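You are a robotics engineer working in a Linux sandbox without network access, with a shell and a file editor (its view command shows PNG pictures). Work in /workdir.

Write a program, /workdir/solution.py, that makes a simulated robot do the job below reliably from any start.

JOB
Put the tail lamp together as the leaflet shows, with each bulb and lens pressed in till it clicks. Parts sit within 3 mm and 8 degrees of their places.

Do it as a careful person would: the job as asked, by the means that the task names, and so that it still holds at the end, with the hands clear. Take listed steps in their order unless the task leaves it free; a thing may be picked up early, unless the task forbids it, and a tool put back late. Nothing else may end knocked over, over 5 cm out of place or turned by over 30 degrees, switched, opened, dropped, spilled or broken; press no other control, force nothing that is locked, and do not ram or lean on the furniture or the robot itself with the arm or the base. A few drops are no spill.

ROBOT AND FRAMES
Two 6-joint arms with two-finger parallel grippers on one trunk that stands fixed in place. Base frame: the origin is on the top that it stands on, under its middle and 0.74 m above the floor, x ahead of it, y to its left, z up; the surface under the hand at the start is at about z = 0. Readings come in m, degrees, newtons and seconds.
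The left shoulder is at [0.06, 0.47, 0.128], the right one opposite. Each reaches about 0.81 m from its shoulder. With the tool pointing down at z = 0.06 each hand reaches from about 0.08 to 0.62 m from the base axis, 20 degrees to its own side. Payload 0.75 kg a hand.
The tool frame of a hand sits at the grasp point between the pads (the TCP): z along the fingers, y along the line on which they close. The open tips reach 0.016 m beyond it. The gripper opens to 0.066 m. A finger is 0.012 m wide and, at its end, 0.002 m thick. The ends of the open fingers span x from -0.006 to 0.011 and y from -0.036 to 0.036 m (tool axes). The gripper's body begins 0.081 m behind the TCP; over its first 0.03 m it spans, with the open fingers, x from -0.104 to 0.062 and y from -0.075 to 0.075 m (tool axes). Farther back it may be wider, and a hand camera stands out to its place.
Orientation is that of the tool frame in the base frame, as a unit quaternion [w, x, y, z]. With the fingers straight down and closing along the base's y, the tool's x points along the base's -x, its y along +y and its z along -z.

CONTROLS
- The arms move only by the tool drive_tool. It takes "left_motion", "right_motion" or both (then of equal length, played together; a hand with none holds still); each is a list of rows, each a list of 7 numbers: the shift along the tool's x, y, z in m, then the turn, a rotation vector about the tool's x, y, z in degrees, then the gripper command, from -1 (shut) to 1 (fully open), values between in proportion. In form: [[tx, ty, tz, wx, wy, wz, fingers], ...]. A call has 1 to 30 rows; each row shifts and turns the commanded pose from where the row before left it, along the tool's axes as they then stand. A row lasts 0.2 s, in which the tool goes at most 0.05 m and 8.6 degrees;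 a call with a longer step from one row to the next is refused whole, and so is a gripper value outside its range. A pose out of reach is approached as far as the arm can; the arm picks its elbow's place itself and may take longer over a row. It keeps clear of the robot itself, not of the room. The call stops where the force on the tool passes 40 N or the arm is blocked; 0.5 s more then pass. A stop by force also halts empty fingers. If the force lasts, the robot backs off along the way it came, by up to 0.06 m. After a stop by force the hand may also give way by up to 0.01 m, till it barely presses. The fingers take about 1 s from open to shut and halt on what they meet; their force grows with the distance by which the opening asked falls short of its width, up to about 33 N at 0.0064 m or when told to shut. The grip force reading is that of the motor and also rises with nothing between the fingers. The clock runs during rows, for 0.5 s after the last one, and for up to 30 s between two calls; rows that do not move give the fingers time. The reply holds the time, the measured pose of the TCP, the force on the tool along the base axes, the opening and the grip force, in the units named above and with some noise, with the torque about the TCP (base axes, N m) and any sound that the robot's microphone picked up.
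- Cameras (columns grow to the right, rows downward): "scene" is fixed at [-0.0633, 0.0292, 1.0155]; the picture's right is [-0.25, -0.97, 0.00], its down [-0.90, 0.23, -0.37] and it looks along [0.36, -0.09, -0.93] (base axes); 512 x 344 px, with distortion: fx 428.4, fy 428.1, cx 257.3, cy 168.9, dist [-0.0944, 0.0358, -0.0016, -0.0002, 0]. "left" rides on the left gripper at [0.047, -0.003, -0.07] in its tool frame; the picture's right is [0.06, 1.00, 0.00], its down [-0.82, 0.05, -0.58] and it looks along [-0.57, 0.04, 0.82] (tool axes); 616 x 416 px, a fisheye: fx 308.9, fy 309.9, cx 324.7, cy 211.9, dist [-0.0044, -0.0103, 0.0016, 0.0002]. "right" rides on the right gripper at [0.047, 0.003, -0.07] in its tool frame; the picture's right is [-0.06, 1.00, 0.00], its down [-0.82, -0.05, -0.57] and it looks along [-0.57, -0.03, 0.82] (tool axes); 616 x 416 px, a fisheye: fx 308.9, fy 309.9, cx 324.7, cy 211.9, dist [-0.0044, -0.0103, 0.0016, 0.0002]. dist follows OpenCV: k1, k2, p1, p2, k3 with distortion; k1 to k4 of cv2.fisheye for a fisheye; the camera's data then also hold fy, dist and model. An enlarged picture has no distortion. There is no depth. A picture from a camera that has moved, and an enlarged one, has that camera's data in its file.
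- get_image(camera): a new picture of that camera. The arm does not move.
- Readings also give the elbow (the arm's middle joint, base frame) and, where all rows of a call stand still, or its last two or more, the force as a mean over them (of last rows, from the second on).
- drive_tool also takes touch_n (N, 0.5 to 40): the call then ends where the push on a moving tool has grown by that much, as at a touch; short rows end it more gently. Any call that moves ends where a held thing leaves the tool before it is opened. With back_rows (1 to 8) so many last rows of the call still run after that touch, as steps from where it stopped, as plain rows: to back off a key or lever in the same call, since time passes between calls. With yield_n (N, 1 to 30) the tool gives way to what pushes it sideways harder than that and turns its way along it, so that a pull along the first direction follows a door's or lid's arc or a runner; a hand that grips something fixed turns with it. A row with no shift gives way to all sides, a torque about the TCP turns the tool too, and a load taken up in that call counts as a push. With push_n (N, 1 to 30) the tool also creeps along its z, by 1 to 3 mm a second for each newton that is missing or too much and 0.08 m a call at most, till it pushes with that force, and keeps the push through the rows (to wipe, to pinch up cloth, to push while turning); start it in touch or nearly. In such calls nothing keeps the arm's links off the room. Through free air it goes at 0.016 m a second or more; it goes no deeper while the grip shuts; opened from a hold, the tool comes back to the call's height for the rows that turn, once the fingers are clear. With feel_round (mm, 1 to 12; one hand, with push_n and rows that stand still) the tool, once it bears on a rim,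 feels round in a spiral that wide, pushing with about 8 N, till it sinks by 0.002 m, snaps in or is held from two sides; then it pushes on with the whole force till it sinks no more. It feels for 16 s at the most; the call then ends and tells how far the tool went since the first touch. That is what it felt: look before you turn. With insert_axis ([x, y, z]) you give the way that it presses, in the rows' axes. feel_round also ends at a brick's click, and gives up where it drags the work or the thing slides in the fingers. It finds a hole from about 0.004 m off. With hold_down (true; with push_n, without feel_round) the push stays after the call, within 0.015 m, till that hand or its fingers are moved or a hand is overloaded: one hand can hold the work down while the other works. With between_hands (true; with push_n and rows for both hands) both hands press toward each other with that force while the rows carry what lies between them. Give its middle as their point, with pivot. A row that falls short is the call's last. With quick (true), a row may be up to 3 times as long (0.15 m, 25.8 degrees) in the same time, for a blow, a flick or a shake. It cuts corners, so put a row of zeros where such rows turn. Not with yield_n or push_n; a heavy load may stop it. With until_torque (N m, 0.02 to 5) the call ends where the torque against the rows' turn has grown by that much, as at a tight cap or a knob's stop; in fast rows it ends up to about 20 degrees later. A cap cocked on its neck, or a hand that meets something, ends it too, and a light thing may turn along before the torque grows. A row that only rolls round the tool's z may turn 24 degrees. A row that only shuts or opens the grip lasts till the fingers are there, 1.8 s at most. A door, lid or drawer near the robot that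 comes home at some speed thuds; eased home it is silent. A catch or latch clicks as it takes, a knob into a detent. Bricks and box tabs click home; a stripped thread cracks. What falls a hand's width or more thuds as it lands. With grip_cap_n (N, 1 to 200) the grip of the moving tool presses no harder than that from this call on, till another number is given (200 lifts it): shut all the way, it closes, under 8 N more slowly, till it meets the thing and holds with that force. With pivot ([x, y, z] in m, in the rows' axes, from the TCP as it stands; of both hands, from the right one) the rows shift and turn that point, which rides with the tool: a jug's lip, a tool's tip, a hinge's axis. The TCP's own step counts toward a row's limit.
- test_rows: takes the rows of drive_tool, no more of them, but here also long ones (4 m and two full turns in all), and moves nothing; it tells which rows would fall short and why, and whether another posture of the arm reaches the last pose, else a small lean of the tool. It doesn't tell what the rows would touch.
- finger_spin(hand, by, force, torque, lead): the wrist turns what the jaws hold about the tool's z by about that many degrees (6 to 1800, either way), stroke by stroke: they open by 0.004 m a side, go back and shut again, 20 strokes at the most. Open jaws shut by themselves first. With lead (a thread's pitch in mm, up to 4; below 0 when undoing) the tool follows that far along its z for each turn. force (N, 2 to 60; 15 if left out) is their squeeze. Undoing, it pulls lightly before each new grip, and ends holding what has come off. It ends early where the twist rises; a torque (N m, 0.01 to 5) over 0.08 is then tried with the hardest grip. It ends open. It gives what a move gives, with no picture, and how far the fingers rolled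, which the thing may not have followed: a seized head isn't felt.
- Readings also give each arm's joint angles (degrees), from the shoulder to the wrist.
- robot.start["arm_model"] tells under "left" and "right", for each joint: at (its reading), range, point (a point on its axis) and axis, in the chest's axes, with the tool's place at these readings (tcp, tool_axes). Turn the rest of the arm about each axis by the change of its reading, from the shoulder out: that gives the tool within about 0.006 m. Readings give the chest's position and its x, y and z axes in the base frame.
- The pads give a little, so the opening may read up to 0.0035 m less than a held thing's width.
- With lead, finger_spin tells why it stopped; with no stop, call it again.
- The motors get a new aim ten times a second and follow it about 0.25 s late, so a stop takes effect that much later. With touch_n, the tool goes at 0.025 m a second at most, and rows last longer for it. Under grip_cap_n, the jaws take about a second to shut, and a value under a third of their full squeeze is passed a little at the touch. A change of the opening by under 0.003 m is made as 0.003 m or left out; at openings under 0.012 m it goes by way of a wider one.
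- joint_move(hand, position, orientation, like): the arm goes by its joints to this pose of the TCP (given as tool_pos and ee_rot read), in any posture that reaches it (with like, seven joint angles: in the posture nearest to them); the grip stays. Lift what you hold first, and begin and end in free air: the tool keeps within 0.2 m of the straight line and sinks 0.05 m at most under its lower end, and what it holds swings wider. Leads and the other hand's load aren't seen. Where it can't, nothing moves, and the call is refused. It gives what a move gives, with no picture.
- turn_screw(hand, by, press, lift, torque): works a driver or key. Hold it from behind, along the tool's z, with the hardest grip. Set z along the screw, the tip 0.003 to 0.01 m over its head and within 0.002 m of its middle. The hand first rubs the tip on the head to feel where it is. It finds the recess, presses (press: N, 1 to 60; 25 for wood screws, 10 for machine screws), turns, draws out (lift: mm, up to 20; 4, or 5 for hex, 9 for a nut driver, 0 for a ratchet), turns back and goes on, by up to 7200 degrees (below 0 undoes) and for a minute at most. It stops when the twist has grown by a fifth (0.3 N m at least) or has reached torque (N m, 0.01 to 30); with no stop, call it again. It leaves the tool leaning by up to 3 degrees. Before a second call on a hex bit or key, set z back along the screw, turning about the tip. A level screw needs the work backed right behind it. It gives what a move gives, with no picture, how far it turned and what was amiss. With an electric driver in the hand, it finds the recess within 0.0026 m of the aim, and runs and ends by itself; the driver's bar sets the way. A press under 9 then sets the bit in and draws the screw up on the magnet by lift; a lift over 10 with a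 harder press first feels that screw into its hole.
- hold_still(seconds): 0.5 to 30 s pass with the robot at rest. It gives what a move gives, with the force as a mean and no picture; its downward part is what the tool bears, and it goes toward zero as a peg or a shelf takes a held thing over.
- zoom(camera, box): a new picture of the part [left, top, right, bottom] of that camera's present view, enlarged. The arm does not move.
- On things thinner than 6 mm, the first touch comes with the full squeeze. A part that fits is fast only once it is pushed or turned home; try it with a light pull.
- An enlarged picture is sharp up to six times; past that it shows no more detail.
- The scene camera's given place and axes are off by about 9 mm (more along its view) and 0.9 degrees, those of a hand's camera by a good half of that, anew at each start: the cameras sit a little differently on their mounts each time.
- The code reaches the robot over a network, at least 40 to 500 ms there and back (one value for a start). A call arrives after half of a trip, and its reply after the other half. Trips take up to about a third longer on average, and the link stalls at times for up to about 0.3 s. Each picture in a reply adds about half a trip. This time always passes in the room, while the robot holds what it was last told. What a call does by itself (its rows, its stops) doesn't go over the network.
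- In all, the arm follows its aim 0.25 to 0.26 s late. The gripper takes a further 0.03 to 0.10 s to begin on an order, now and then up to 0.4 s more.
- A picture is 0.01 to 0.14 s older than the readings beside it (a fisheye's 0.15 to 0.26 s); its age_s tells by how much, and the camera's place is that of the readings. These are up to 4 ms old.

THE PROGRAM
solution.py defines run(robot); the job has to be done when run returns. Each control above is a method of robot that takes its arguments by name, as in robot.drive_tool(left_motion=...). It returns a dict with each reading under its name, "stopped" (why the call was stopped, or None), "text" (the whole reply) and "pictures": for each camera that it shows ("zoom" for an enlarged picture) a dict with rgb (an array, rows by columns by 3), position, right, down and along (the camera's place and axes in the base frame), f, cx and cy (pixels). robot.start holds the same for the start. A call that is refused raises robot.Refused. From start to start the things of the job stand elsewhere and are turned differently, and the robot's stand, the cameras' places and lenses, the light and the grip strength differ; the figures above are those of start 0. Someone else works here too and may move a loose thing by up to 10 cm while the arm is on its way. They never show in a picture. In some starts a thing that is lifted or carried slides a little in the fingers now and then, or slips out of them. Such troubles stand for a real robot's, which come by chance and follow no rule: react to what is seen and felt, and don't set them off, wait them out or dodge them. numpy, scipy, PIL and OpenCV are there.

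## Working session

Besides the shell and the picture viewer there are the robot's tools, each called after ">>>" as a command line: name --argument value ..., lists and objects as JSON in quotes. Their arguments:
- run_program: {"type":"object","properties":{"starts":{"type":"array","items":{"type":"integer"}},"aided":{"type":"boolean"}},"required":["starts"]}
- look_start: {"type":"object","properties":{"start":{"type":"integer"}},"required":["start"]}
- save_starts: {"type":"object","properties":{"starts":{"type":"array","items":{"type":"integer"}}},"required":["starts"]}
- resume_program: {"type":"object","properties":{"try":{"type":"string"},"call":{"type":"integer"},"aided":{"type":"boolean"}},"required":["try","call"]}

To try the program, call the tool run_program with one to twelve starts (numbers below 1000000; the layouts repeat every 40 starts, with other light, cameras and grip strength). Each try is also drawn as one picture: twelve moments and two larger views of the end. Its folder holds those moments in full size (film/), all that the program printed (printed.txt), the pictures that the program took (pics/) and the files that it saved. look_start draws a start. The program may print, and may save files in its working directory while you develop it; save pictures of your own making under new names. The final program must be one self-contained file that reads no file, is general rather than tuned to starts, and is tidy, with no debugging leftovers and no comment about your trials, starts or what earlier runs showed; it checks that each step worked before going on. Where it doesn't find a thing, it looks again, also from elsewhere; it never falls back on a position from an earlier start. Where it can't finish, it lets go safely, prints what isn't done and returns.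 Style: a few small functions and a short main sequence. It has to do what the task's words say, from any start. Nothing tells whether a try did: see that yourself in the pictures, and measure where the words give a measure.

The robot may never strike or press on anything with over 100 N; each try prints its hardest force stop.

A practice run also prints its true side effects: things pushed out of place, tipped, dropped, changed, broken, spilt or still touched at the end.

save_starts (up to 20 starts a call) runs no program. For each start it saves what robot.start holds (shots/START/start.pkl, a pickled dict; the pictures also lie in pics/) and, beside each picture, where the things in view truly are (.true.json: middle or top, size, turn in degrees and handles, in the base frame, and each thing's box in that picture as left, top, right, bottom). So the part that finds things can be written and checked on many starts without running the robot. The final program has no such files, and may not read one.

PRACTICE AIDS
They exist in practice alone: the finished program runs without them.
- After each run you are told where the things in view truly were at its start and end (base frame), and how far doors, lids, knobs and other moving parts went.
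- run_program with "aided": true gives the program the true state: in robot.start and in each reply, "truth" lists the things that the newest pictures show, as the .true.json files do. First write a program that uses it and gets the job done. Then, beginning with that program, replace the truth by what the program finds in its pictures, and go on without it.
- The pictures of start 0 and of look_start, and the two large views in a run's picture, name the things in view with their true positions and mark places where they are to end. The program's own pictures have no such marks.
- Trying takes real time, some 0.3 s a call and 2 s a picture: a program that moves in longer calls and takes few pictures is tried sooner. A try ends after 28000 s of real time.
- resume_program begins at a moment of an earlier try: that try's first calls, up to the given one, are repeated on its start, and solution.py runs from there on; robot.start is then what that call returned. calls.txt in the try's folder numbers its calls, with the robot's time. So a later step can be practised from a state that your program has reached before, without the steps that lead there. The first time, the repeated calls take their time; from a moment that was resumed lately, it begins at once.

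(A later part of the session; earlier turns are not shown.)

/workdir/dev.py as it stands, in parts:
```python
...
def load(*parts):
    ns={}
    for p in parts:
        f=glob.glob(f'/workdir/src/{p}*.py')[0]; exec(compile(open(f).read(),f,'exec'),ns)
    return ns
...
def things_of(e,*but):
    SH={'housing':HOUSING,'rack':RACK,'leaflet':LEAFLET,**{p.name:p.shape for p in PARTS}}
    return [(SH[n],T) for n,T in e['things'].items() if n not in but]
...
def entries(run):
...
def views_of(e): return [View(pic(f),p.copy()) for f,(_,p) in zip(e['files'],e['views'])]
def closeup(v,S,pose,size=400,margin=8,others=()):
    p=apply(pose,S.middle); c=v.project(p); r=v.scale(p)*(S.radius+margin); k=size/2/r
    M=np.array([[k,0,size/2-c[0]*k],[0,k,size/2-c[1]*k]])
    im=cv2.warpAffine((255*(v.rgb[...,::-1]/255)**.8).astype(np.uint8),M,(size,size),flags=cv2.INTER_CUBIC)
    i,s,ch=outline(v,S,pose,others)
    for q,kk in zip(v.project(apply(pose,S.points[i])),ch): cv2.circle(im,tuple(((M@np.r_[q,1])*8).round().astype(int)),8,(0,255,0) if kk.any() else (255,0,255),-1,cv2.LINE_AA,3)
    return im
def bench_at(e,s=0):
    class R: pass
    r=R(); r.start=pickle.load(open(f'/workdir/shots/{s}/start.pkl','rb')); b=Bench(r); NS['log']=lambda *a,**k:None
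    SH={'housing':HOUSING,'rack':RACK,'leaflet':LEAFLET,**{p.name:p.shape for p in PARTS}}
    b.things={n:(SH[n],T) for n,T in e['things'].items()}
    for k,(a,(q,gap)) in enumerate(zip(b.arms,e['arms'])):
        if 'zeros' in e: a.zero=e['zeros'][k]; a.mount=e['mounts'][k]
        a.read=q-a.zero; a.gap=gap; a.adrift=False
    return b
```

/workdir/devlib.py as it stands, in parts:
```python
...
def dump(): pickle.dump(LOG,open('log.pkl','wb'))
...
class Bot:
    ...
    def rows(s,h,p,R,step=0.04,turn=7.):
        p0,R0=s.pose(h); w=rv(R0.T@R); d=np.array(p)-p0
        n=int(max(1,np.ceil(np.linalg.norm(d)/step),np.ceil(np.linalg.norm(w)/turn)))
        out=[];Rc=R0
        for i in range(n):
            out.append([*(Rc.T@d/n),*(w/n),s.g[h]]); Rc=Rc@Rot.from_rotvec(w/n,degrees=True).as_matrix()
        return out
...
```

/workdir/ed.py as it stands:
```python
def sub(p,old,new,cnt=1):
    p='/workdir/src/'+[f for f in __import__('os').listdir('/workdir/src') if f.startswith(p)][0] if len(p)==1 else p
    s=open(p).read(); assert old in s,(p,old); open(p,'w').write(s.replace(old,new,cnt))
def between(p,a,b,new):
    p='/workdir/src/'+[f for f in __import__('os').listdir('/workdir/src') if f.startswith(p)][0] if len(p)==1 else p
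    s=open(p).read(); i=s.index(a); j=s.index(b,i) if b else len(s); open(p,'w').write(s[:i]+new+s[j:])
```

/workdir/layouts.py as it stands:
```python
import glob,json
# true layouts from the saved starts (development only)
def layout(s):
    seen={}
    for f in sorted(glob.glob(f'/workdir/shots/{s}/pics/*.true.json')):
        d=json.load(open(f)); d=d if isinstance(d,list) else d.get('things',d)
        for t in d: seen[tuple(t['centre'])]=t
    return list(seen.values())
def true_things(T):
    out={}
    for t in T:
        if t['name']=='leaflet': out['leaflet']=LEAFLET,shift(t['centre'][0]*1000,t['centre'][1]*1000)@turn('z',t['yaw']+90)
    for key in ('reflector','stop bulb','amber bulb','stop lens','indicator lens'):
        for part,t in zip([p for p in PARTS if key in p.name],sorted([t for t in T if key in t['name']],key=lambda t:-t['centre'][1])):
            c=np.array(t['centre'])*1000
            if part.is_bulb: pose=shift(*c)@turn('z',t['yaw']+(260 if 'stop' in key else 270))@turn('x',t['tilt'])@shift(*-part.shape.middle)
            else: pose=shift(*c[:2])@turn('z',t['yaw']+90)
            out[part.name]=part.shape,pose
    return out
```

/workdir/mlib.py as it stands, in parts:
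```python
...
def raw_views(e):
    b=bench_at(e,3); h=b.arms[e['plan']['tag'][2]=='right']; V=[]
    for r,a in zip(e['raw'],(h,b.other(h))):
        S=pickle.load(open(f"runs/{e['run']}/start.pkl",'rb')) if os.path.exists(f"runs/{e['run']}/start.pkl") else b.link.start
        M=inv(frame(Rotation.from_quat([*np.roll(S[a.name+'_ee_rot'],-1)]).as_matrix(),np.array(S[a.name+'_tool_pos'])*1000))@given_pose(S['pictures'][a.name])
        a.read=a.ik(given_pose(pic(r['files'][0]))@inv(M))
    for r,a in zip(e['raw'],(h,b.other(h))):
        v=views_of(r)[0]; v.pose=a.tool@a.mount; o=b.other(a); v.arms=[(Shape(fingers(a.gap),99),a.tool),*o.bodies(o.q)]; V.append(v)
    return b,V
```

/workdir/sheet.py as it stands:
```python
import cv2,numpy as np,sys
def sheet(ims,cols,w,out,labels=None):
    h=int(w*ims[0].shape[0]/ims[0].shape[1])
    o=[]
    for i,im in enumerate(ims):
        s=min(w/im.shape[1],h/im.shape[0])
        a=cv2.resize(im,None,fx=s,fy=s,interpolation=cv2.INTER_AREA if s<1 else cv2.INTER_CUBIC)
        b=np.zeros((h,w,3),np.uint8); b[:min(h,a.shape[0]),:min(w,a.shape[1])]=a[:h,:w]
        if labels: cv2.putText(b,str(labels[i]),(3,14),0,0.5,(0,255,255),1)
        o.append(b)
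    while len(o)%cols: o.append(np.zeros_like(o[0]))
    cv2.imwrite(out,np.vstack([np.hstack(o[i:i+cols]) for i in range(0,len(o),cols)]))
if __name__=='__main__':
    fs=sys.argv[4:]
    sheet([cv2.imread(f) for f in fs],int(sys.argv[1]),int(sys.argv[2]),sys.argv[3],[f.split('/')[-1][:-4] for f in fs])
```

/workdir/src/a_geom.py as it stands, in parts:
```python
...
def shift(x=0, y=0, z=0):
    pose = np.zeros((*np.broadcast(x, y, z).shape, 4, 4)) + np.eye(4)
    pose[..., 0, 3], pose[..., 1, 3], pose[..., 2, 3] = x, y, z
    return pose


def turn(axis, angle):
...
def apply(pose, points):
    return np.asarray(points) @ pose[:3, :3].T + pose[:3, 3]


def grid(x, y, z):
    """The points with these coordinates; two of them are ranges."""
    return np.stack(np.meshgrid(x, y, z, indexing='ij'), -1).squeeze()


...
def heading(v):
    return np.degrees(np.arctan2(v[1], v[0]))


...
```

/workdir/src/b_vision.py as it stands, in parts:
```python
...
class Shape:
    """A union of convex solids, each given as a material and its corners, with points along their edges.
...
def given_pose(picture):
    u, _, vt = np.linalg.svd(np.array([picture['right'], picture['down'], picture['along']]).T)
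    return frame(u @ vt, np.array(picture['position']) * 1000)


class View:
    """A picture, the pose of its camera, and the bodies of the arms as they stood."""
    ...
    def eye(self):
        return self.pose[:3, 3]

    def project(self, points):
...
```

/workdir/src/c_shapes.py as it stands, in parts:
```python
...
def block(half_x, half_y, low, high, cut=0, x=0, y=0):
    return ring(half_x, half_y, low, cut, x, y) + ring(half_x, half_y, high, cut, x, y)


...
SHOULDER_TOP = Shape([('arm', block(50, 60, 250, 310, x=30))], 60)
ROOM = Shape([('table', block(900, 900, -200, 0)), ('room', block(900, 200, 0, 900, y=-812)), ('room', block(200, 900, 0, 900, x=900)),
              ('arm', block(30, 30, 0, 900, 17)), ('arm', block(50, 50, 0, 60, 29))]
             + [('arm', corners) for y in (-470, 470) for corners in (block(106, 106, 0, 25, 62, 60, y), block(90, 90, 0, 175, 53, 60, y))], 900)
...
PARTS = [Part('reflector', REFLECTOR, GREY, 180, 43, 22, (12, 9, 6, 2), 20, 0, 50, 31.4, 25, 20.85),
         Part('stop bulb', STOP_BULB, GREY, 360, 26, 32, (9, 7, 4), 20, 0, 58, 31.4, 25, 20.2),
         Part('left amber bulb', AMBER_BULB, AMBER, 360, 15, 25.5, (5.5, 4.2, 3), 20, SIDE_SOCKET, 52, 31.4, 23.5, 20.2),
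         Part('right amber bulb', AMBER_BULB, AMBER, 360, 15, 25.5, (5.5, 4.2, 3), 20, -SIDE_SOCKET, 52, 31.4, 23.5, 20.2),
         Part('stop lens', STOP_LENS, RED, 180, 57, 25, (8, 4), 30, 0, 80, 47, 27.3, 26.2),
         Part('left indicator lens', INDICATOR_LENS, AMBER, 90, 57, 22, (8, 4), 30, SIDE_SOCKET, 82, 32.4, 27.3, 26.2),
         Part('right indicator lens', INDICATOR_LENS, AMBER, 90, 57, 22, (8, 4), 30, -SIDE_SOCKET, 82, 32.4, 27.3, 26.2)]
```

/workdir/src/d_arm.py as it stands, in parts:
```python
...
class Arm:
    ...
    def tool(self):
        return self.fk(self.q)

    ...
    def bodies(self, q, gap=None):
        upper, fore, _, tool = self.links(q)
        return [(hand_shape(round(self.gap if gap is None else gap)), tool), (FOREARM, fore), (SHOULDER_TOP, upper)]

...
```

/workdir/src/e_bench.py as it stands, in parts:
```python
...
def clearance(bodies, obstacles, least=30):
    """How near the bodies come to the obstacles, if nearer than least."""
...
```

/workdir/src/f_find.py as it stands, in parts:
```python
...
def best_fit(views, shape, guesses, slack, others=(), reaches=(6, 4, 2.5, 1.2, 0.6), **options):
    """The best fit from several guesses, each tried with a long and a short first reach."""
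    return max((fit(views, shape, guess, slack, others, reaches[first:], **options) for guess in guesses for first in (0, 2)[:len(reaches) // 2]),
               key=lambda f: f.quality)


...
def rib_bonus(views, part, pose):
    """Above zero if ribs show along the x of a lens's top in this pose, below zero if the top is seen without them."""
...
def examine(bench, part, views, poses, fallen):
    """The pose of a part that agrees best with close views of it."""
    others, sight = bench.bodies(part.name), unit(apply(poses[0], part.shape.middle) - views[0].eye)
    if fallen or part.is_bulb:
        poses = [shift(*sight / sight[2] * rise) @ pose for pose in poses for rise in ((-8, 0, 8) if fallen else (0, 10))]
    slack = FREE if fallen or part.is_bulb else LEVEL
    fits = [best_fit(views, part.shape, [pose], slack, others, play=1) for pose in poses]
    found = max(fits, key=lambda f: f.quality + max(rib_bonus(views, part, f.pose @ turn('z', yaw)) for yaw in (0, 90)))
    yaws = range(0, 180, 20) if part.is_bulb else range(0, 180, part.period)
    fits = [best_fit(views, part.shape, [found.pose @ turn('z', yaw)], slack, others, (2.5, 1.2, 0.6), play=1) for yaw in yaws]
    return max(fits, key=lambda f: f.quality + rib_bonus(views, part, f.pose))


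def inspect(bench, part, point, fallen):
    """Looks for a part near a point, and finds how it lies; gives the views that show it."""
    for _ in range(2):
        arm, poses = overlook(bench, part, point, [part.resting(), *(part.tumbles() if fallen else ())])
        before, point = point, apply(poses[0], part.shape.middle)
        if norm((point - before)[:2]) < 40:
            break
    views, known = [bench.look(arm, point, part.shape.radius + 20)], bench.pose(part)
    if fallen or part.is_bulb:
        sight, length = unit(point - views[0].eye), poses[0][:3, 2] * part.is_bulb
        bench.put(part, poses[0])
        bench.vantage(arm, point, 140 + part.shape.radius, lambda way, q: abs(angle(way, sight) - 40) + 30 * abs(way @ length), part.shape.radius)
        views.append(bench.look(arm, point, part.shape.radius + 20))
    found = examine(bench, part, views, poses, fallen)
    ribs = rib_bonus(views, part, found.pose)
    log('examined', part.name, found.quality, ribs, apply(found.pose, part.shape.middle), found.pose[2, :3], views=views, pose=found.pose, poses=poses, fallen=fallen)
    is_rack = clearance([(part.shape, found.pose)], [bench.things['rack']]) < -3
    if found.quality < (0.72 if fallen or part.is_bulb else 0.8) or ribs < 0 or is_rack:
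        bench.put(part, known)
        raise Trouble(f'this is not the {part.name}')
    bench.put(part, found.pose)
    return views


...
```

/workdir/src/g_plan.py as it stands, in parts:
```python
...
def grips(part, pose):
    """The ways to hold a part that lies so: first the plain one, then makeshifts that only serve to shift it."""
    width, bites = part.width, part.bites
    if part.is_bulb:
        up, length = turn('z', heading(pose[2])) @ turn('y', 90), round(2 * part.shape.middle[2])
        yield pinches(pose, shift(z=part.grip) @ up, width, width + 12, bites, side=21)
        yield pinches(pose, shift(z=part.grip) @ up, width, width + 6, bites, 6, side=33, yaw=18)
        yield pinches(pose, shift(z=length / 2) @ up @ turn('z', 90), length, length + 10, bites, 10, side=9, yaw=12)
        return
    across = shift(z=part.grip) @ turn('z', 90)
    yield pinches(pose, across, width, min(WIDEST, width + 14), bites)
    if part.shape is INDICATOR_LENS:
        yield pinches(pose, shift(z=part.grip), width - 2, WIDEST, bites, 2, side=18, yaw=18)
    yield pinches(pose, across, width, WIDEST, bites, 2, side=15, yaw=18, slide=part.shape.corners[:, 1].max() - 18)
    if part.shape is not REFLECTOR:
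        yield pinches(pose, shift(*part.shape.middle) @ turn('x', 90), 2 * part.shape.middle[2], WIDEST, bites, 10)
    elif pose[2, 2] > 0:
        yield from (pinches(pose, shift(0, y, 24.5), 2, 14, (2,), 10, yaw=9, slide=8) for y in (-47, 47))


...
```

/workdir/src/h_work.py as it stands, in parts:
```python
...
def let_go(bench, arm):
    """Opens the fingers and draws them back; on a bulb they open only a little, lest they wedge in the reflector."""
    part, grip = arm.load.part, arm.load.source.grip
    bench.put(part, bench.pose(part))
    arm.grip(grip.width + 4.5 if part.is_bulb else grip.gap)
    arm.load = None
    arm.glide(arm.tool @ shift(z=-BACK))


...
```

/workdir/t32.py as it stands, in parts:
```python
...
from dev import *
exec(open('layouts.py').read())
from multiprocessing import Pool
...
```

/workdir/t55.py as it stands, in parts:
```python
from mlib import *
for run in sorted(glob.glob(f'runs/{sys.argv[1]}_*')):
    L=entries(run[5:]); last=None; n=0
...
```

```bash
cd /workdir && cat > t63.py <<'E'
from mlib import *
run=sys.argv[1]; a,b=map(int,sys.argv[2:4]); L=entries(run)
for e in L:
    c=int(e['line'].split()[0])
    if a<=c<=b and e['tag'][0]=='told':
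        B=bench_at(e,3)
        for arm in B.arms:
            q=arm.q; cl={n:round(clearance(arm.bodies(q),[body]),1) for n,body in [('room',(ROOM,np.eye(4))),*B.things.items()]}
            print(c,e['tag'][1],arm.name,arm.read.round(),arm.tool[:3,3].round(),{k:v for k,v in cl.items() if v<25})
        print('   ',e['tag'][2][-1][:330])
E
python3 t63.py 033_start31 154 163; sed -n 150,166p runs/033_start31/calls.txt | cut -c1-200; ls runs/033_start31/ runs/033_start31/film
```

```text
154 drive_tool left [74. 27. 74. 18. 87. 63.] [122.   5. 121.] {}
154 drive_tool right [  6. -15.  90.  -3.  89.  -3.] [ 378. -445.  322.] {}
    stopped in row 23 (left hand): the force on the tool passed its limit at 40 N (the readings are from after the stop); the commanded pose is now the measured one
155 joint_move left [ 19.  24.  68.   5. 101.  -1.] [467. 311. 171.] {}
155 joint_move right [  6. -15.  90.  -3.  89.  -3.] [ 379. -445.  322.] {}
    stops so far: 1, the hardest at 40 N
156 drive_tool left [ 19.  24.  68.   5. 101.  -1.] [467. 311. 171.] {}
156 drive_tool right [  6. -15.  90.  -3.  89.  -3.] [ 379. -445.  322.] {}
    stopped in row 5 (left hand): the force on the tool passed its limit at 40 N (the readings are from after the stop); the commanded pose is now the measured one
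157 joint_move left [ 20.  24.  65.  15. 100.  16.] [469. 268. 192.] {}
157 joint_move right [  6. -15.  90.  -3.  89.  -3.] [ 379. -444.  322.] {}
    stops so far: 2, the hardest at 40 N
158 drive_tool left [ 20.  24.  65.  15. 100.  16.] [468. 268. 192.] {}
158 drive_tool right [  6. -15.  90.  -3.  89.  -3.] [ 379. -444.  322.] {}
    stopped in row 3 (left hand): the force on the tool passed its limit at 40 N (the readings are from after the stop); the commanded pose is now the measured one
159 joint_move left [18. 22. 70. 15. 96. 19.] [468. 283. 175.] {}
159 joint_move right [  6. -15.  90.  -3.  89.  -3.] [ 379. -444.  322.] {}
    stops so far: 3, the hardest at 40 N
160 drive_tool left [18. 22. 70. 15. 96. 19.] [468. 283. 175.] {}
160 drive_tool right [  6. -15.  90.  -3.  89.  -3.] [ 379. -444.  322.] {}
    stops so far: 3, the hardest at 40 N
161 joint_move left [  5. -15.  89.  -1.  92.  -9.] [382. 442. 320.] {}
161 joint_move right [  6. -15.  90.  -3.  89.  -3.] [ 379. -444.  322.] {}
    stops so far: 3, the hardest at 40 N
162 drive_tool left [  5. -15.  89.  -1.  92.  -9.] [382. 442. 320.] {}
162 drive_tool right [  6. -15.  90.  -3.  89.  -3.] [ 379. -445.  322.] {}
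    stopped in row 9 (right hand): the force on the tool passed its limit at 40 N (the readings are from after the stop); the commanded pose is now the measured one
163 joint_move left [  5. -15.  89.  -1.  92.  -9.] [382. 442. 320.] {}
163 joint_move right [ 7. 20. 78.  8. 95. 31.] [ 464. -399.  161.] {}
    stops so far: 4, the hardest at 40 N
150 360.4 s drive_tool
151 361.5 s joint_move
152 366.0 s drive_tool
153 366.3 s zoom
154 373.2 s drive_tool
155 374.2 s joint_move
156 376.0 s drive_tool
157 377.1 s joint_move
158 378.5 s drive_tool
159 379.5 s joint_move
160 383.2 s drive_tool
161 384.3 s joint_move
162 386.8 s drive_tool
163 387.9 s joint_move
164 394.3 s drive_tool
165 394.6 s zoom
166 400.6 s drive_tool
runs/033_start31/:
calls.txt
film
film.png
log.pkl
log.txt
pics
printed.txt
solution.py

runs/033_start31/film:
00_0s.png
01_59s.png
02_106s.png
03_207s.png
04_328s.png
05_516s.png
06_722s.png
07_990s.png
08_1222s.png
09_1514s.png
10_1774s.png
11_2171s.png
```

View /workdir/runs/033_start31/film/04_328s.png

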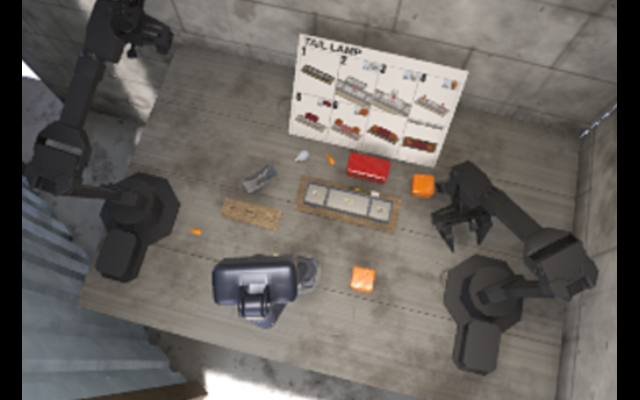

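```bash
cd /workdir && cat > t64.py <<'E'
from mlib import *
exec(open('layouts.py').read())
ims=[]
for s in map(int,sys.argv[1:]):
    p=pickle.load(open(f'shots/{s}/start.pkl','rb'))['pictures']['scene']; v=View(p,given_pose(p))
    T=true_things(layout(s)); im=(255*(v.rgb[...,::-1]/255)**.6).astype(np.uint8).copy()
    if 'leaflet' not in T: print(s,'no leaflet'); continue
    Lf=T['leaflet'][1]
    if Lf[0,0]<0: Lf=Lf@turn('z',180)
    print(s,Lf[:2,3],heading(Lf[:,0]))
    for d,c in ((96,(0,255,0)),(146,(0,255,255)),(196,(0,0,255))):
        for q in v.project(apply(Lf,grid(d,np.arange(-700,701,40),0))): cv2.circle(im,tuple(q.round().astype(int)),1,c,-1)
    cv2.putText(im,str(s),(5,335),0,.7,(255,255,255),2); ims.append(im)
while len(ims)%3: ims.append(0*ims[0])
cv2.imwrite('v/a.png',np.vstack([np.hstack(ims[i:i+3]) for i in range(0,len(ims),3)]))
E
python3 t64.py 31 0 1 2 3 4 5 6 7
```

```text
31 [474. -70.] 0.0
0 [569.  14.] -1.0
1 [544.  23.] -5.0
2 [578.  58.] -1.0
3 [528.  -9.] 1.0
4 [471. -14.] -3.0000000000000004
5 [571.  51.] 0.0
6 [576.  36.] 1.0
7 [507. -40.] 3.0000000000000004
```

View /workdir/v/a.png

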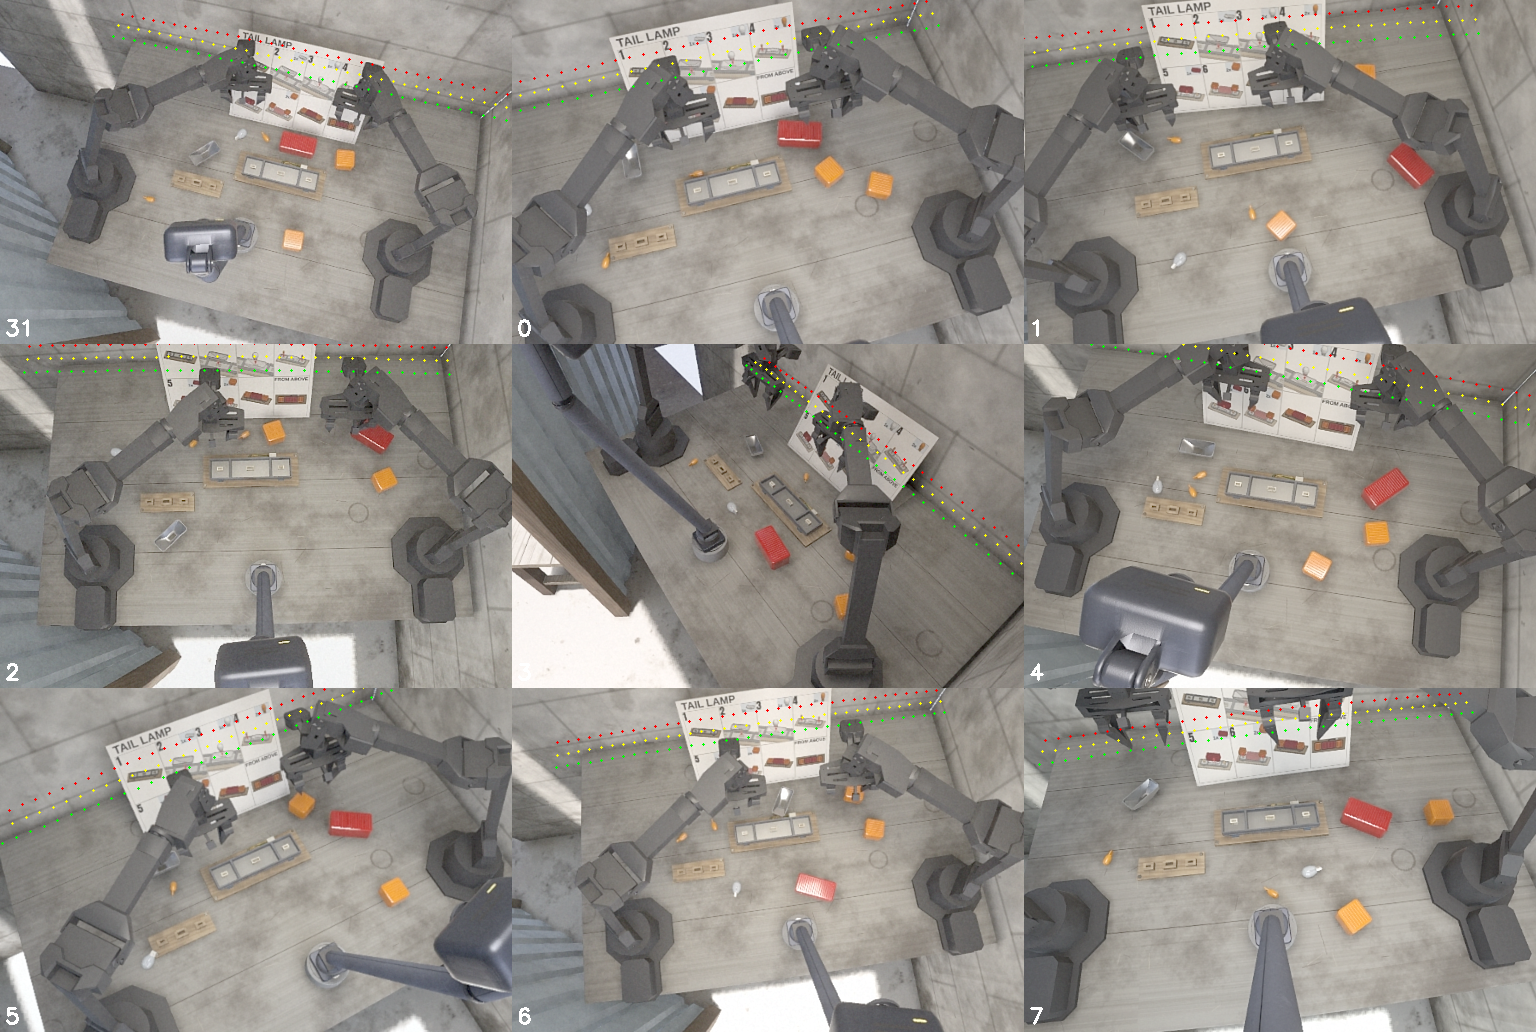

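```bash
cd /workdir && cat > t64.py <<'E'
from mlib import *
exec(open('layouts.py').read())
F=pickle.load(open('fix.pkl','rb'))
ims=[]; rows=[]
for s in range(40):
    T=true_things(layout(s))
    if 'leaflet' in T: rows.append((s,*T['leaflet'][1][:2,3],*F[s][0][:2,3]))
R=np.array(rows); print(len(R),np.percentile(R[:,1:],(0,50,100),0)); print(np.percentile(R[:,1:3]-R[:,3:5],(0,50,100),0))
o=R[np.argsort(R[:,4])]; pick=[int(x) for x in (*o[:4,0],*o[-5:,0])]; print(pick)
for s in pick:
    p=pickle.load(open(f'shots/{s}/start.pkl','rb'))['pictures']['scene']; v=View(p,given_pose(p))
    T=true_things(layout(s)); im=(255*(v.rgb[...,::-1]/255)**.6).astype(np.uint8).copy()
    Lf=T['leaflet'][1]
    for q in v.project(grid(Lf[0,3]+96,np.arange(-700,701,40),0)): cv2.circle(im,tuple(q.round().astype(int)),1,(0,255,0),-1)
    for q in v.project(grid(np.arange(-200,701,40),-612,0)): cv2.circle(im,tuple(q.round().astype(int)),1,(0,255,255),-1)
    cv2.putText(im,str(s),(5,335),0,.7,(255,255,255),2); ims.append(im)
cv2.imwrite('v/a.png',np.vstack([np.hstack(ims[i:i+3]) for i in range(0,len(ims),3)]))
E
python3 t64.py
```

```text
40 [[424.   -88.   179.04 -96.38]
 [542.     6.5  297.21  22.48]
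 [580.   143.   346.36  49.07]]
[[ 200.63 -119.78]
 [ 251.12   -1.41]
 [ 278.29  109.08]]
[22, 15, 31, 29, 24, 8, 37, 20, 36]
```

View /workdir/v/a.png

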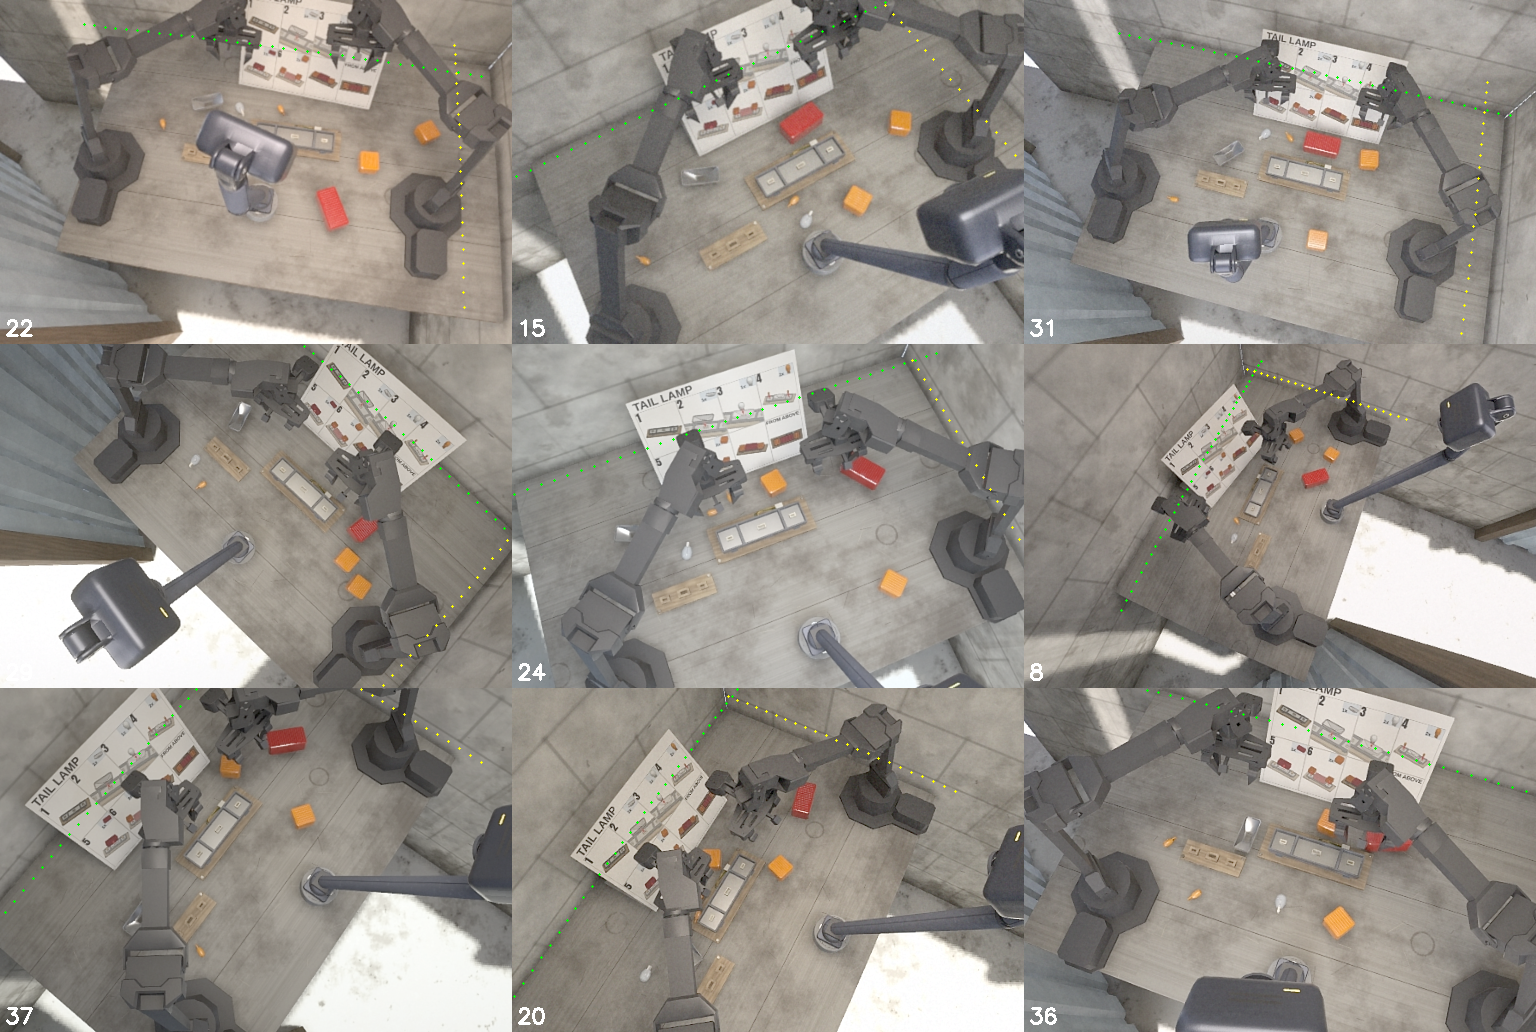

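```bash
cd /workdir && cat > t65.py <<'E'
from mlib import *
# examined entries that were rejected although a true part was there
ims=[]
for run in sorted(glob.glob(f'runs/{sys.argv[1]}_*')):
    for e in entries(run[5:]):
        if e['tag'][0]=='examined' and 'TRUE' in e['line']:
            part=[p for p in PARTS if p.name==e['tag'][1]][0]; c=apply(e['pose'],part.shape.middle)
            T=[t for t in e['true'] if part.name.replace('left ','').replace('right ','') in t['name']]
            d=min(norm(np.array(t['centre'])*1000-c) for t in T); q=e['tag'][2]
            if d<14 and (q<(0.78 if e['fallen'] or part.is_bulb else 0.85) or e['tag'][3]<0):
                print(run[9:],e['line'][:150])
                V=views_of(e); row=[closeup(v,part.shape,e['pose'],300) for v in V]
                ims.append(np.hstack(row+[0*row[0]]*(2-len(row)))); cv2.putText(ims[-1],run[14:]+' '+e['line'].split()[0],(5,20),0,.6,(255,255,255),2)
while len(ims)%3: ims.append(0*ims[0])
cv2.imwrite('v/a.png',np.vstack([np.hstack(ims[i:i+3]) for i in range(0,min(len(ims),12),3)]))
E
python3 t65.py 033
```

```text
start30 71 177s examined right amber bulb 0.66 0 [160.6  30.8   8.6] [ 0.8 -0.6 -0. ] TRUE [157.  40.   8.] 130.0 90 [0.0, 0.015]
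start30 84 203s examined right amber bulb 0.63 0 [160.7  30.7   7.3] [ 1.  -0.1 -0. ] TRUE [157.  40.   8.] 130.0 90 [0.0, 0.015]
start31 82 211s examined left amber bulb 0.59 0 [ 47.2 307.9   6.3] [ 0.   1.  -0.1] TRUE [ 41. 305.   8.] 89.0 90 [0.0, 0.015]
start31 95 237s examined left amber bulb 0.58 0 [ 47.3 308.    5.6] [0. 1. 0.] TRUE [ 41. 305.   8.] 89.0 90 [0.0, 0.015]
start31 145 344s examined left amber bulb 0.59 0 [ 47.5 307.7   5.2] [0.  1.  0.1] TRUE [ 41. 305.   8.] 89.0 90 [0.0, 0.015]
start31 246 624s examined stop bulb 0.55 0 [320.7  83.7  14. ] [ 0.  1. -0.] TRUE [315.  84.  13.] 158.0 90 [0.0, 0.026]
start31 259 654s examined stop bulb 0.58 0 [320.2  83.8  11.9] [0. 1. 0.] TRUE [315.  84.  13.] 158.0 90 [0.0, 0.026]
start31 270 678s examined stop bulb 0.65 0 [319.   83.9  13. ] [-0.  1.  0.] TRUE [315.  84.  13.] 158.0 90 [0.0, 0.026]
start31 299 745s examined stop bulb 0.61 0 [320.5  84.4  12.2] [ 0.  1. -0.] TRUE [315.  84.  13.] 158.0 90 [0.0, 0.026]
start31 378 978s examined stop bulb 0.68 0 [287.4 141.6  12.2] [ 0.4 -0.9 -0. ] TRUE [282. 141.  13.] 26.0 90 [-0.004, 0.03]
start7 72 173s examined right amber bulb 0.57 0 [ 77.8 -14.9   6.6] [ 0.6  0.8 -0. ] TRUE [85. -4.  8.] 50.0 90 [0.0, 0.015]
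start7 124 276s examined left amber bulb 0.53 0 [ 78.2 -15.8   7. ] [0.3 1.  0. ] TRUE [85. -4.  8.] 50.0 90 [0.0, 0.015]
start7 177 386s examined left amber bulb 0.68 0 [ 78.2 -12.3   7.2] [ 0.5  0.9 -0. ] TRUE [85. -4.  8.] 50.0 90 [0.0, 0.015]
start7 657 1521s examined right amber bulb 0.6 0 [ 78.2 -15.1   3.2] [ 0.1  1.  -0.1] TRUE [85. -4.  8.] 50.0 90 [0.0, 0.015]
start7 670 1549s examined right amber bulb 0.68 0 [ 77.7 -12.3   7.5] [0.4 0.9 0.1] TRUE [85. -4.  8.] 50.0 90 [0.0, 0.015]
```

View /workdir/v/a.png

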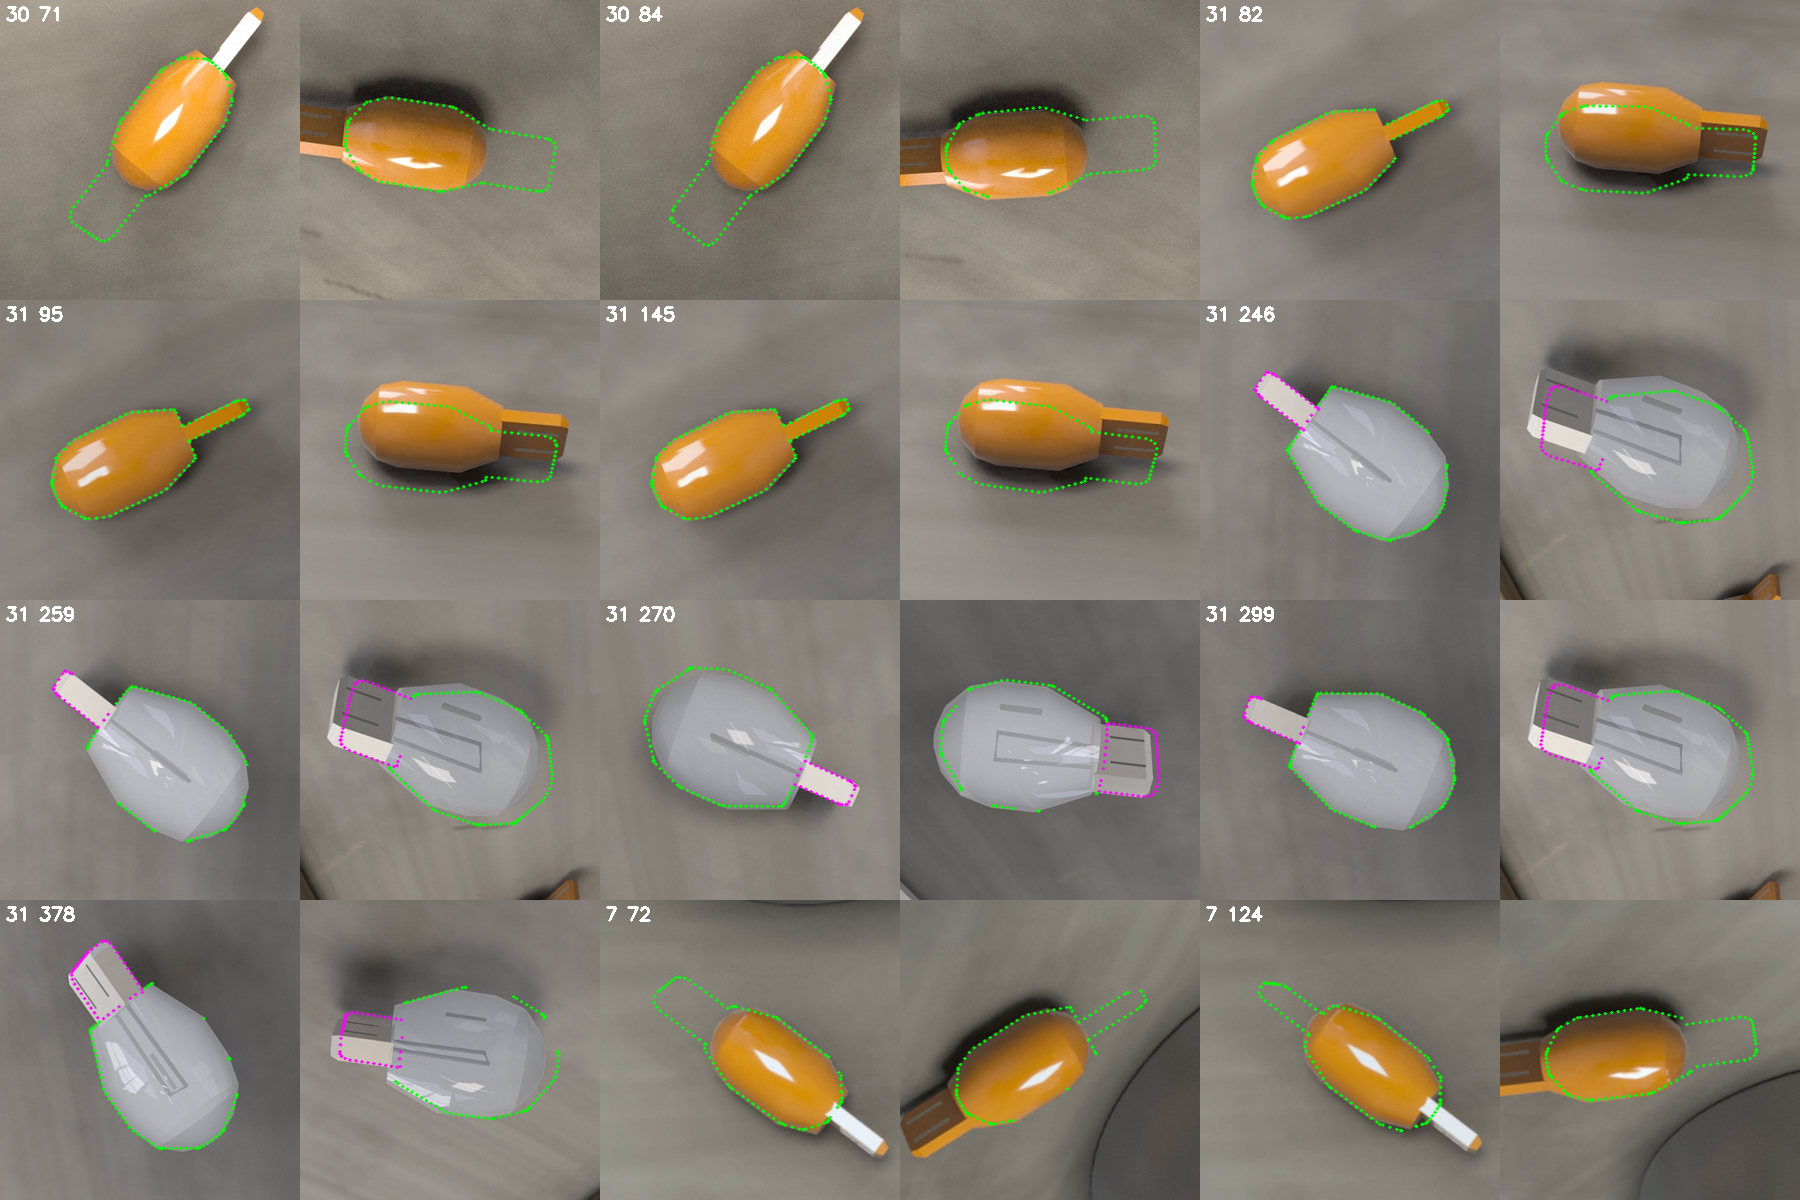

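```bash
cd /workdir && python3 - <<'E'
from ed import *
sub('f','''    if fallen or part.is_bulb:
        poses = [shift(*sight''','''    if part.is_bulb:
        poses = poses + [pose @ shift(z=part.grip) @ turn('y', 180) @ shift(z=-part.grip) for pose in poses[:2]]
    if fallen or part.is_bulb:
        poses = [shift(*sight''')
sub('f','fits = [best_fit(views, part.shape, [pose], slack, others, play=1) for pose in poses]','fits = [best_fit(views, part.shape, [pose], slack, others, play=2) for pose in poses]')
sub('f','(2.5, 1.2, 0.6), play=1) for yaw','(4, 2.5, 1.2, 0.6), play=2) for yaw')
sub('c',"ROOM = Shape([('table', block(900, 900, -200, 0)), ('room', block(900, 200, 0, 900, y=-812)), ('room', block(200, 900, 0, 900, x=900)),\n","WALL = Shape([('room', block(200, 900, 0, 900, x=200))], 900)\nROOM = Shape([('table', block(900, 900, -200, 0)), ('room', block(900, 200, 0, 900, y=-812)),\n")
E
sed -i "s/SH={'housing':HOUSING,/SH={'wall':WALL,'housing':HOUSING,/" dev.py
cat > t66.py <<'E'
from mlib import *
from multiprocessing import Pool
E=[e for g in sys.argv[1].split(',') for run in sorted(glob.glob(f'runs/{g}')) for e in entries(run[5:]) if e['tag'][0]=='examined' and not e.update(run=run[9:]) and (not e['fallen'] or os.environ.get('FALLEN')) and any(s in e['tag'][1] for s in sys.argv[2].split(','))]
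def one(n):
    e=E[n]; part=[p for p in PARTS if p.name==e['tag'][1]][0]; b=bench_at(e,3); V=views_of(e); t=time.time()
    f=examine(b,part,V,e['poses'],e['fallen']); T=[t for t in e['true'] if part.name.replace('left ','').replace('right ','') in t['name']]
    c=apply(f.pose,part.shape.middle); d=min([np.array(t['centre'])*1000-c for t in T]+[np.full(3,99.)],key=norm)
    c0=apply(e['pose'],part.shape.middle); d0=min([np.array(t['centre'])*1000-c0 for t in T]+[np.full(3,99.)],key=norm)
    return dict(run=e['run'],call=e['line'].split()[0],part=part.name,old=e['tag'][2],q=f.quality,d=d,d0=d0,pose=f.pose,pose0=e['pose'],t=time.time()-t,ribs=rib_bonus(V,part,f.pose))
with Pool(2) as p: R=p.map(one,range(len(E)),1)
pickle.dump(R,open('/tmp/t66.pkl','wb'))
for name in ('reflector','stop bulb','amber','stop lens','indicator'):
    M=[r for r in R if name in r['part'] and norm(r['d'])<14]; F=[r for r in R if name in r['part'] and norm(r['d'])>=14]
    if M: print(name,len(M),'q old',np.percentile([r['old'] for r in M],(0,10,50)),'new',np.percentile([r['q'] for r in M],(0,10,50)),'dz old',np.percentile([abs(r['d0'][2]) for r in M],(50,90,100)),'new',np.percentile([abs(r['d'][2]) for r in M],(50,90,100)),'t %.1f'%np.mean([r['t'] for r in M]),'false',[(r['run'],r['call'],round(r['old'],2),round(r['q'],2)) for r in F])
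E
time python3 t66.py '033_*' e,b
```

```text
reflector 25 q old [0.92 0.96 0.97] new [0.92 0.97 0.98] dz old [0.75 1.74 2.23] new [0.77 1.76 2.22] t 0.5 false [('start8', '84', 0.63, 0.63), ('start8', '97', 0.59, 0.58), ('start8', '100', 0.64, 0.64), ('start8', '103', 0.58, 0.6)]
stop bulb 48 q old [0.55 0.76 0.86] new [0.78 0.84 0.86] dz old [0.72 1.28 1.89] new [0.69 1.27 1.64] t 3.6 false []
amber 77 q old [0.53 0.65 0.94] new [0.85 0.9  0.95] dz old [0.63 1.66 4.78] new [0.55 1.72 2.48] t 3.1 false [('start14', '497', 0.59, 0.59), ('start30', '95', 0.42, 0.43)]
stop lens 25 q old [0.91 0.92 0.93] new [0.89 0.89 0.94] dz old [0.58 1.36 1.44] new [0.56 1.39 1.47] t 0.3 false []
indicator 49 q old [0.92 0.94 0.96] new [0.94 0.95 0.96] dz old [1.02 2.24 2.81] new [1.11 2.15 2.66] t 0.4 false []
real	3m55.996s
user	7m40.062s
sys	0m2.553s
```

```bash
cd /workdir && for s in 7 8 28 30; do grep -B4 -A4 "not where it was" runs/033_start$s/log.txt | grep "examined\|pregrasp" | cut -c1-170; echo; done; cat runs/033_*/log.txt | grep pregrasp | awk '{for(i=4;i<=NF;i++) if($i ~ /^[0-9.]+$/){print $(i-1),$i; break}}' | sort -k1,1 -k2,2n | awk '{a[$1]=a[$1]" "$2} END{for(k in a) print k,substr(a[k],1,100)}'
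```

```text
843 1929s examined left indicator lens 0.97 0.1 [   6.9 -175.1   17.3] [ 0. -0.  1.] TRUE [   6. -173.   20.] -63.0 0 [0.0, 0.039]
846 1940s pregrasp left indicator lens 0.12 0.54 [-0.3 -0.3  0.  -0.  -0.1  0. ]
852 1951s examined left indicator lens 0.96 0.1 [  41.3 -252.    17.9] [ 0. -0.  1.] TRUE [  40. -250.   20.] -67.0 0 [0.0, 0.039]

202 448s examined left amber bulb 0.96 0 [496.3 227.7   7.5] [-0. -1.  0.] TRUE [494. 222.   8.] -22.0 90 [0.0, 0.015]
205 455s pregrasp left amber bulb 0.07 0.65 [-0.1  0.3 -0.1  0.1 -0.  -0.1]
214 471s examined left amber bulb 0.93 0 [408.2 277.9   7.3] [ 0.8  0.5 -0. ] TRUE [407. 273.   8.] 66.0 90 [-0.001, 0.017]

432 978s examined left indicator lens 0.93 0.1 [114.3 -10.7  17.8] [-0. -0.  1.] TRUE [113. -11.  20.] 42.0 0 [0.0, 0.039]
437 990s pregrasp left indicator lens 0.1 0.52 [-0.4  0.1 -0.  -0.   0.   0. ]
445 1005s examined left indicator lens 0.96 0.1 [201.6 -39.2  18.5] [-0.  0.  1.] TRUE [201. -38.  20.] 38.0 0 [0.0, 0.039]

369 827s examined stop lens 0.91 0.1 [ 288.  -276.4   22.7] [-0.  0.  1.] TRUE [ 292. -275.   23.] 56.0 0 [0.0, 0.046]
372 833s pregrasp stop lens 0.5 0.5 [-3.4 -0.6  0.9 -0.1  0.1  0.1]
378 841s examined stop lens 0.92 0.1 [ 321.5 -231.7   22.7] [-0.  0.  1.] TRUE [ 326. -230.   23.] 57.0 0 [0.0, 0.046]

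reflector  0.94 0.96 0.96 0.96 0.96 0.97 0.97 0.97 0.97 0.97 0.98 0.98 0.99
bulb  0.07 0.75 0.76 0.77 0.81 0.82 0.84 0.85 0.85 0.85 0.85 0.85 0.85 0.86 0.86 0.86 0.87 0.88 0.88 0.88
lens  0.1 0.12 0.5 0.72 0.83 0.84 0.87 0.88 0.9 0.9 0.9 0.9 0.9 0.9 0.91 0.91 0.91 0.91 0.91 0.91 0.91 0.
```

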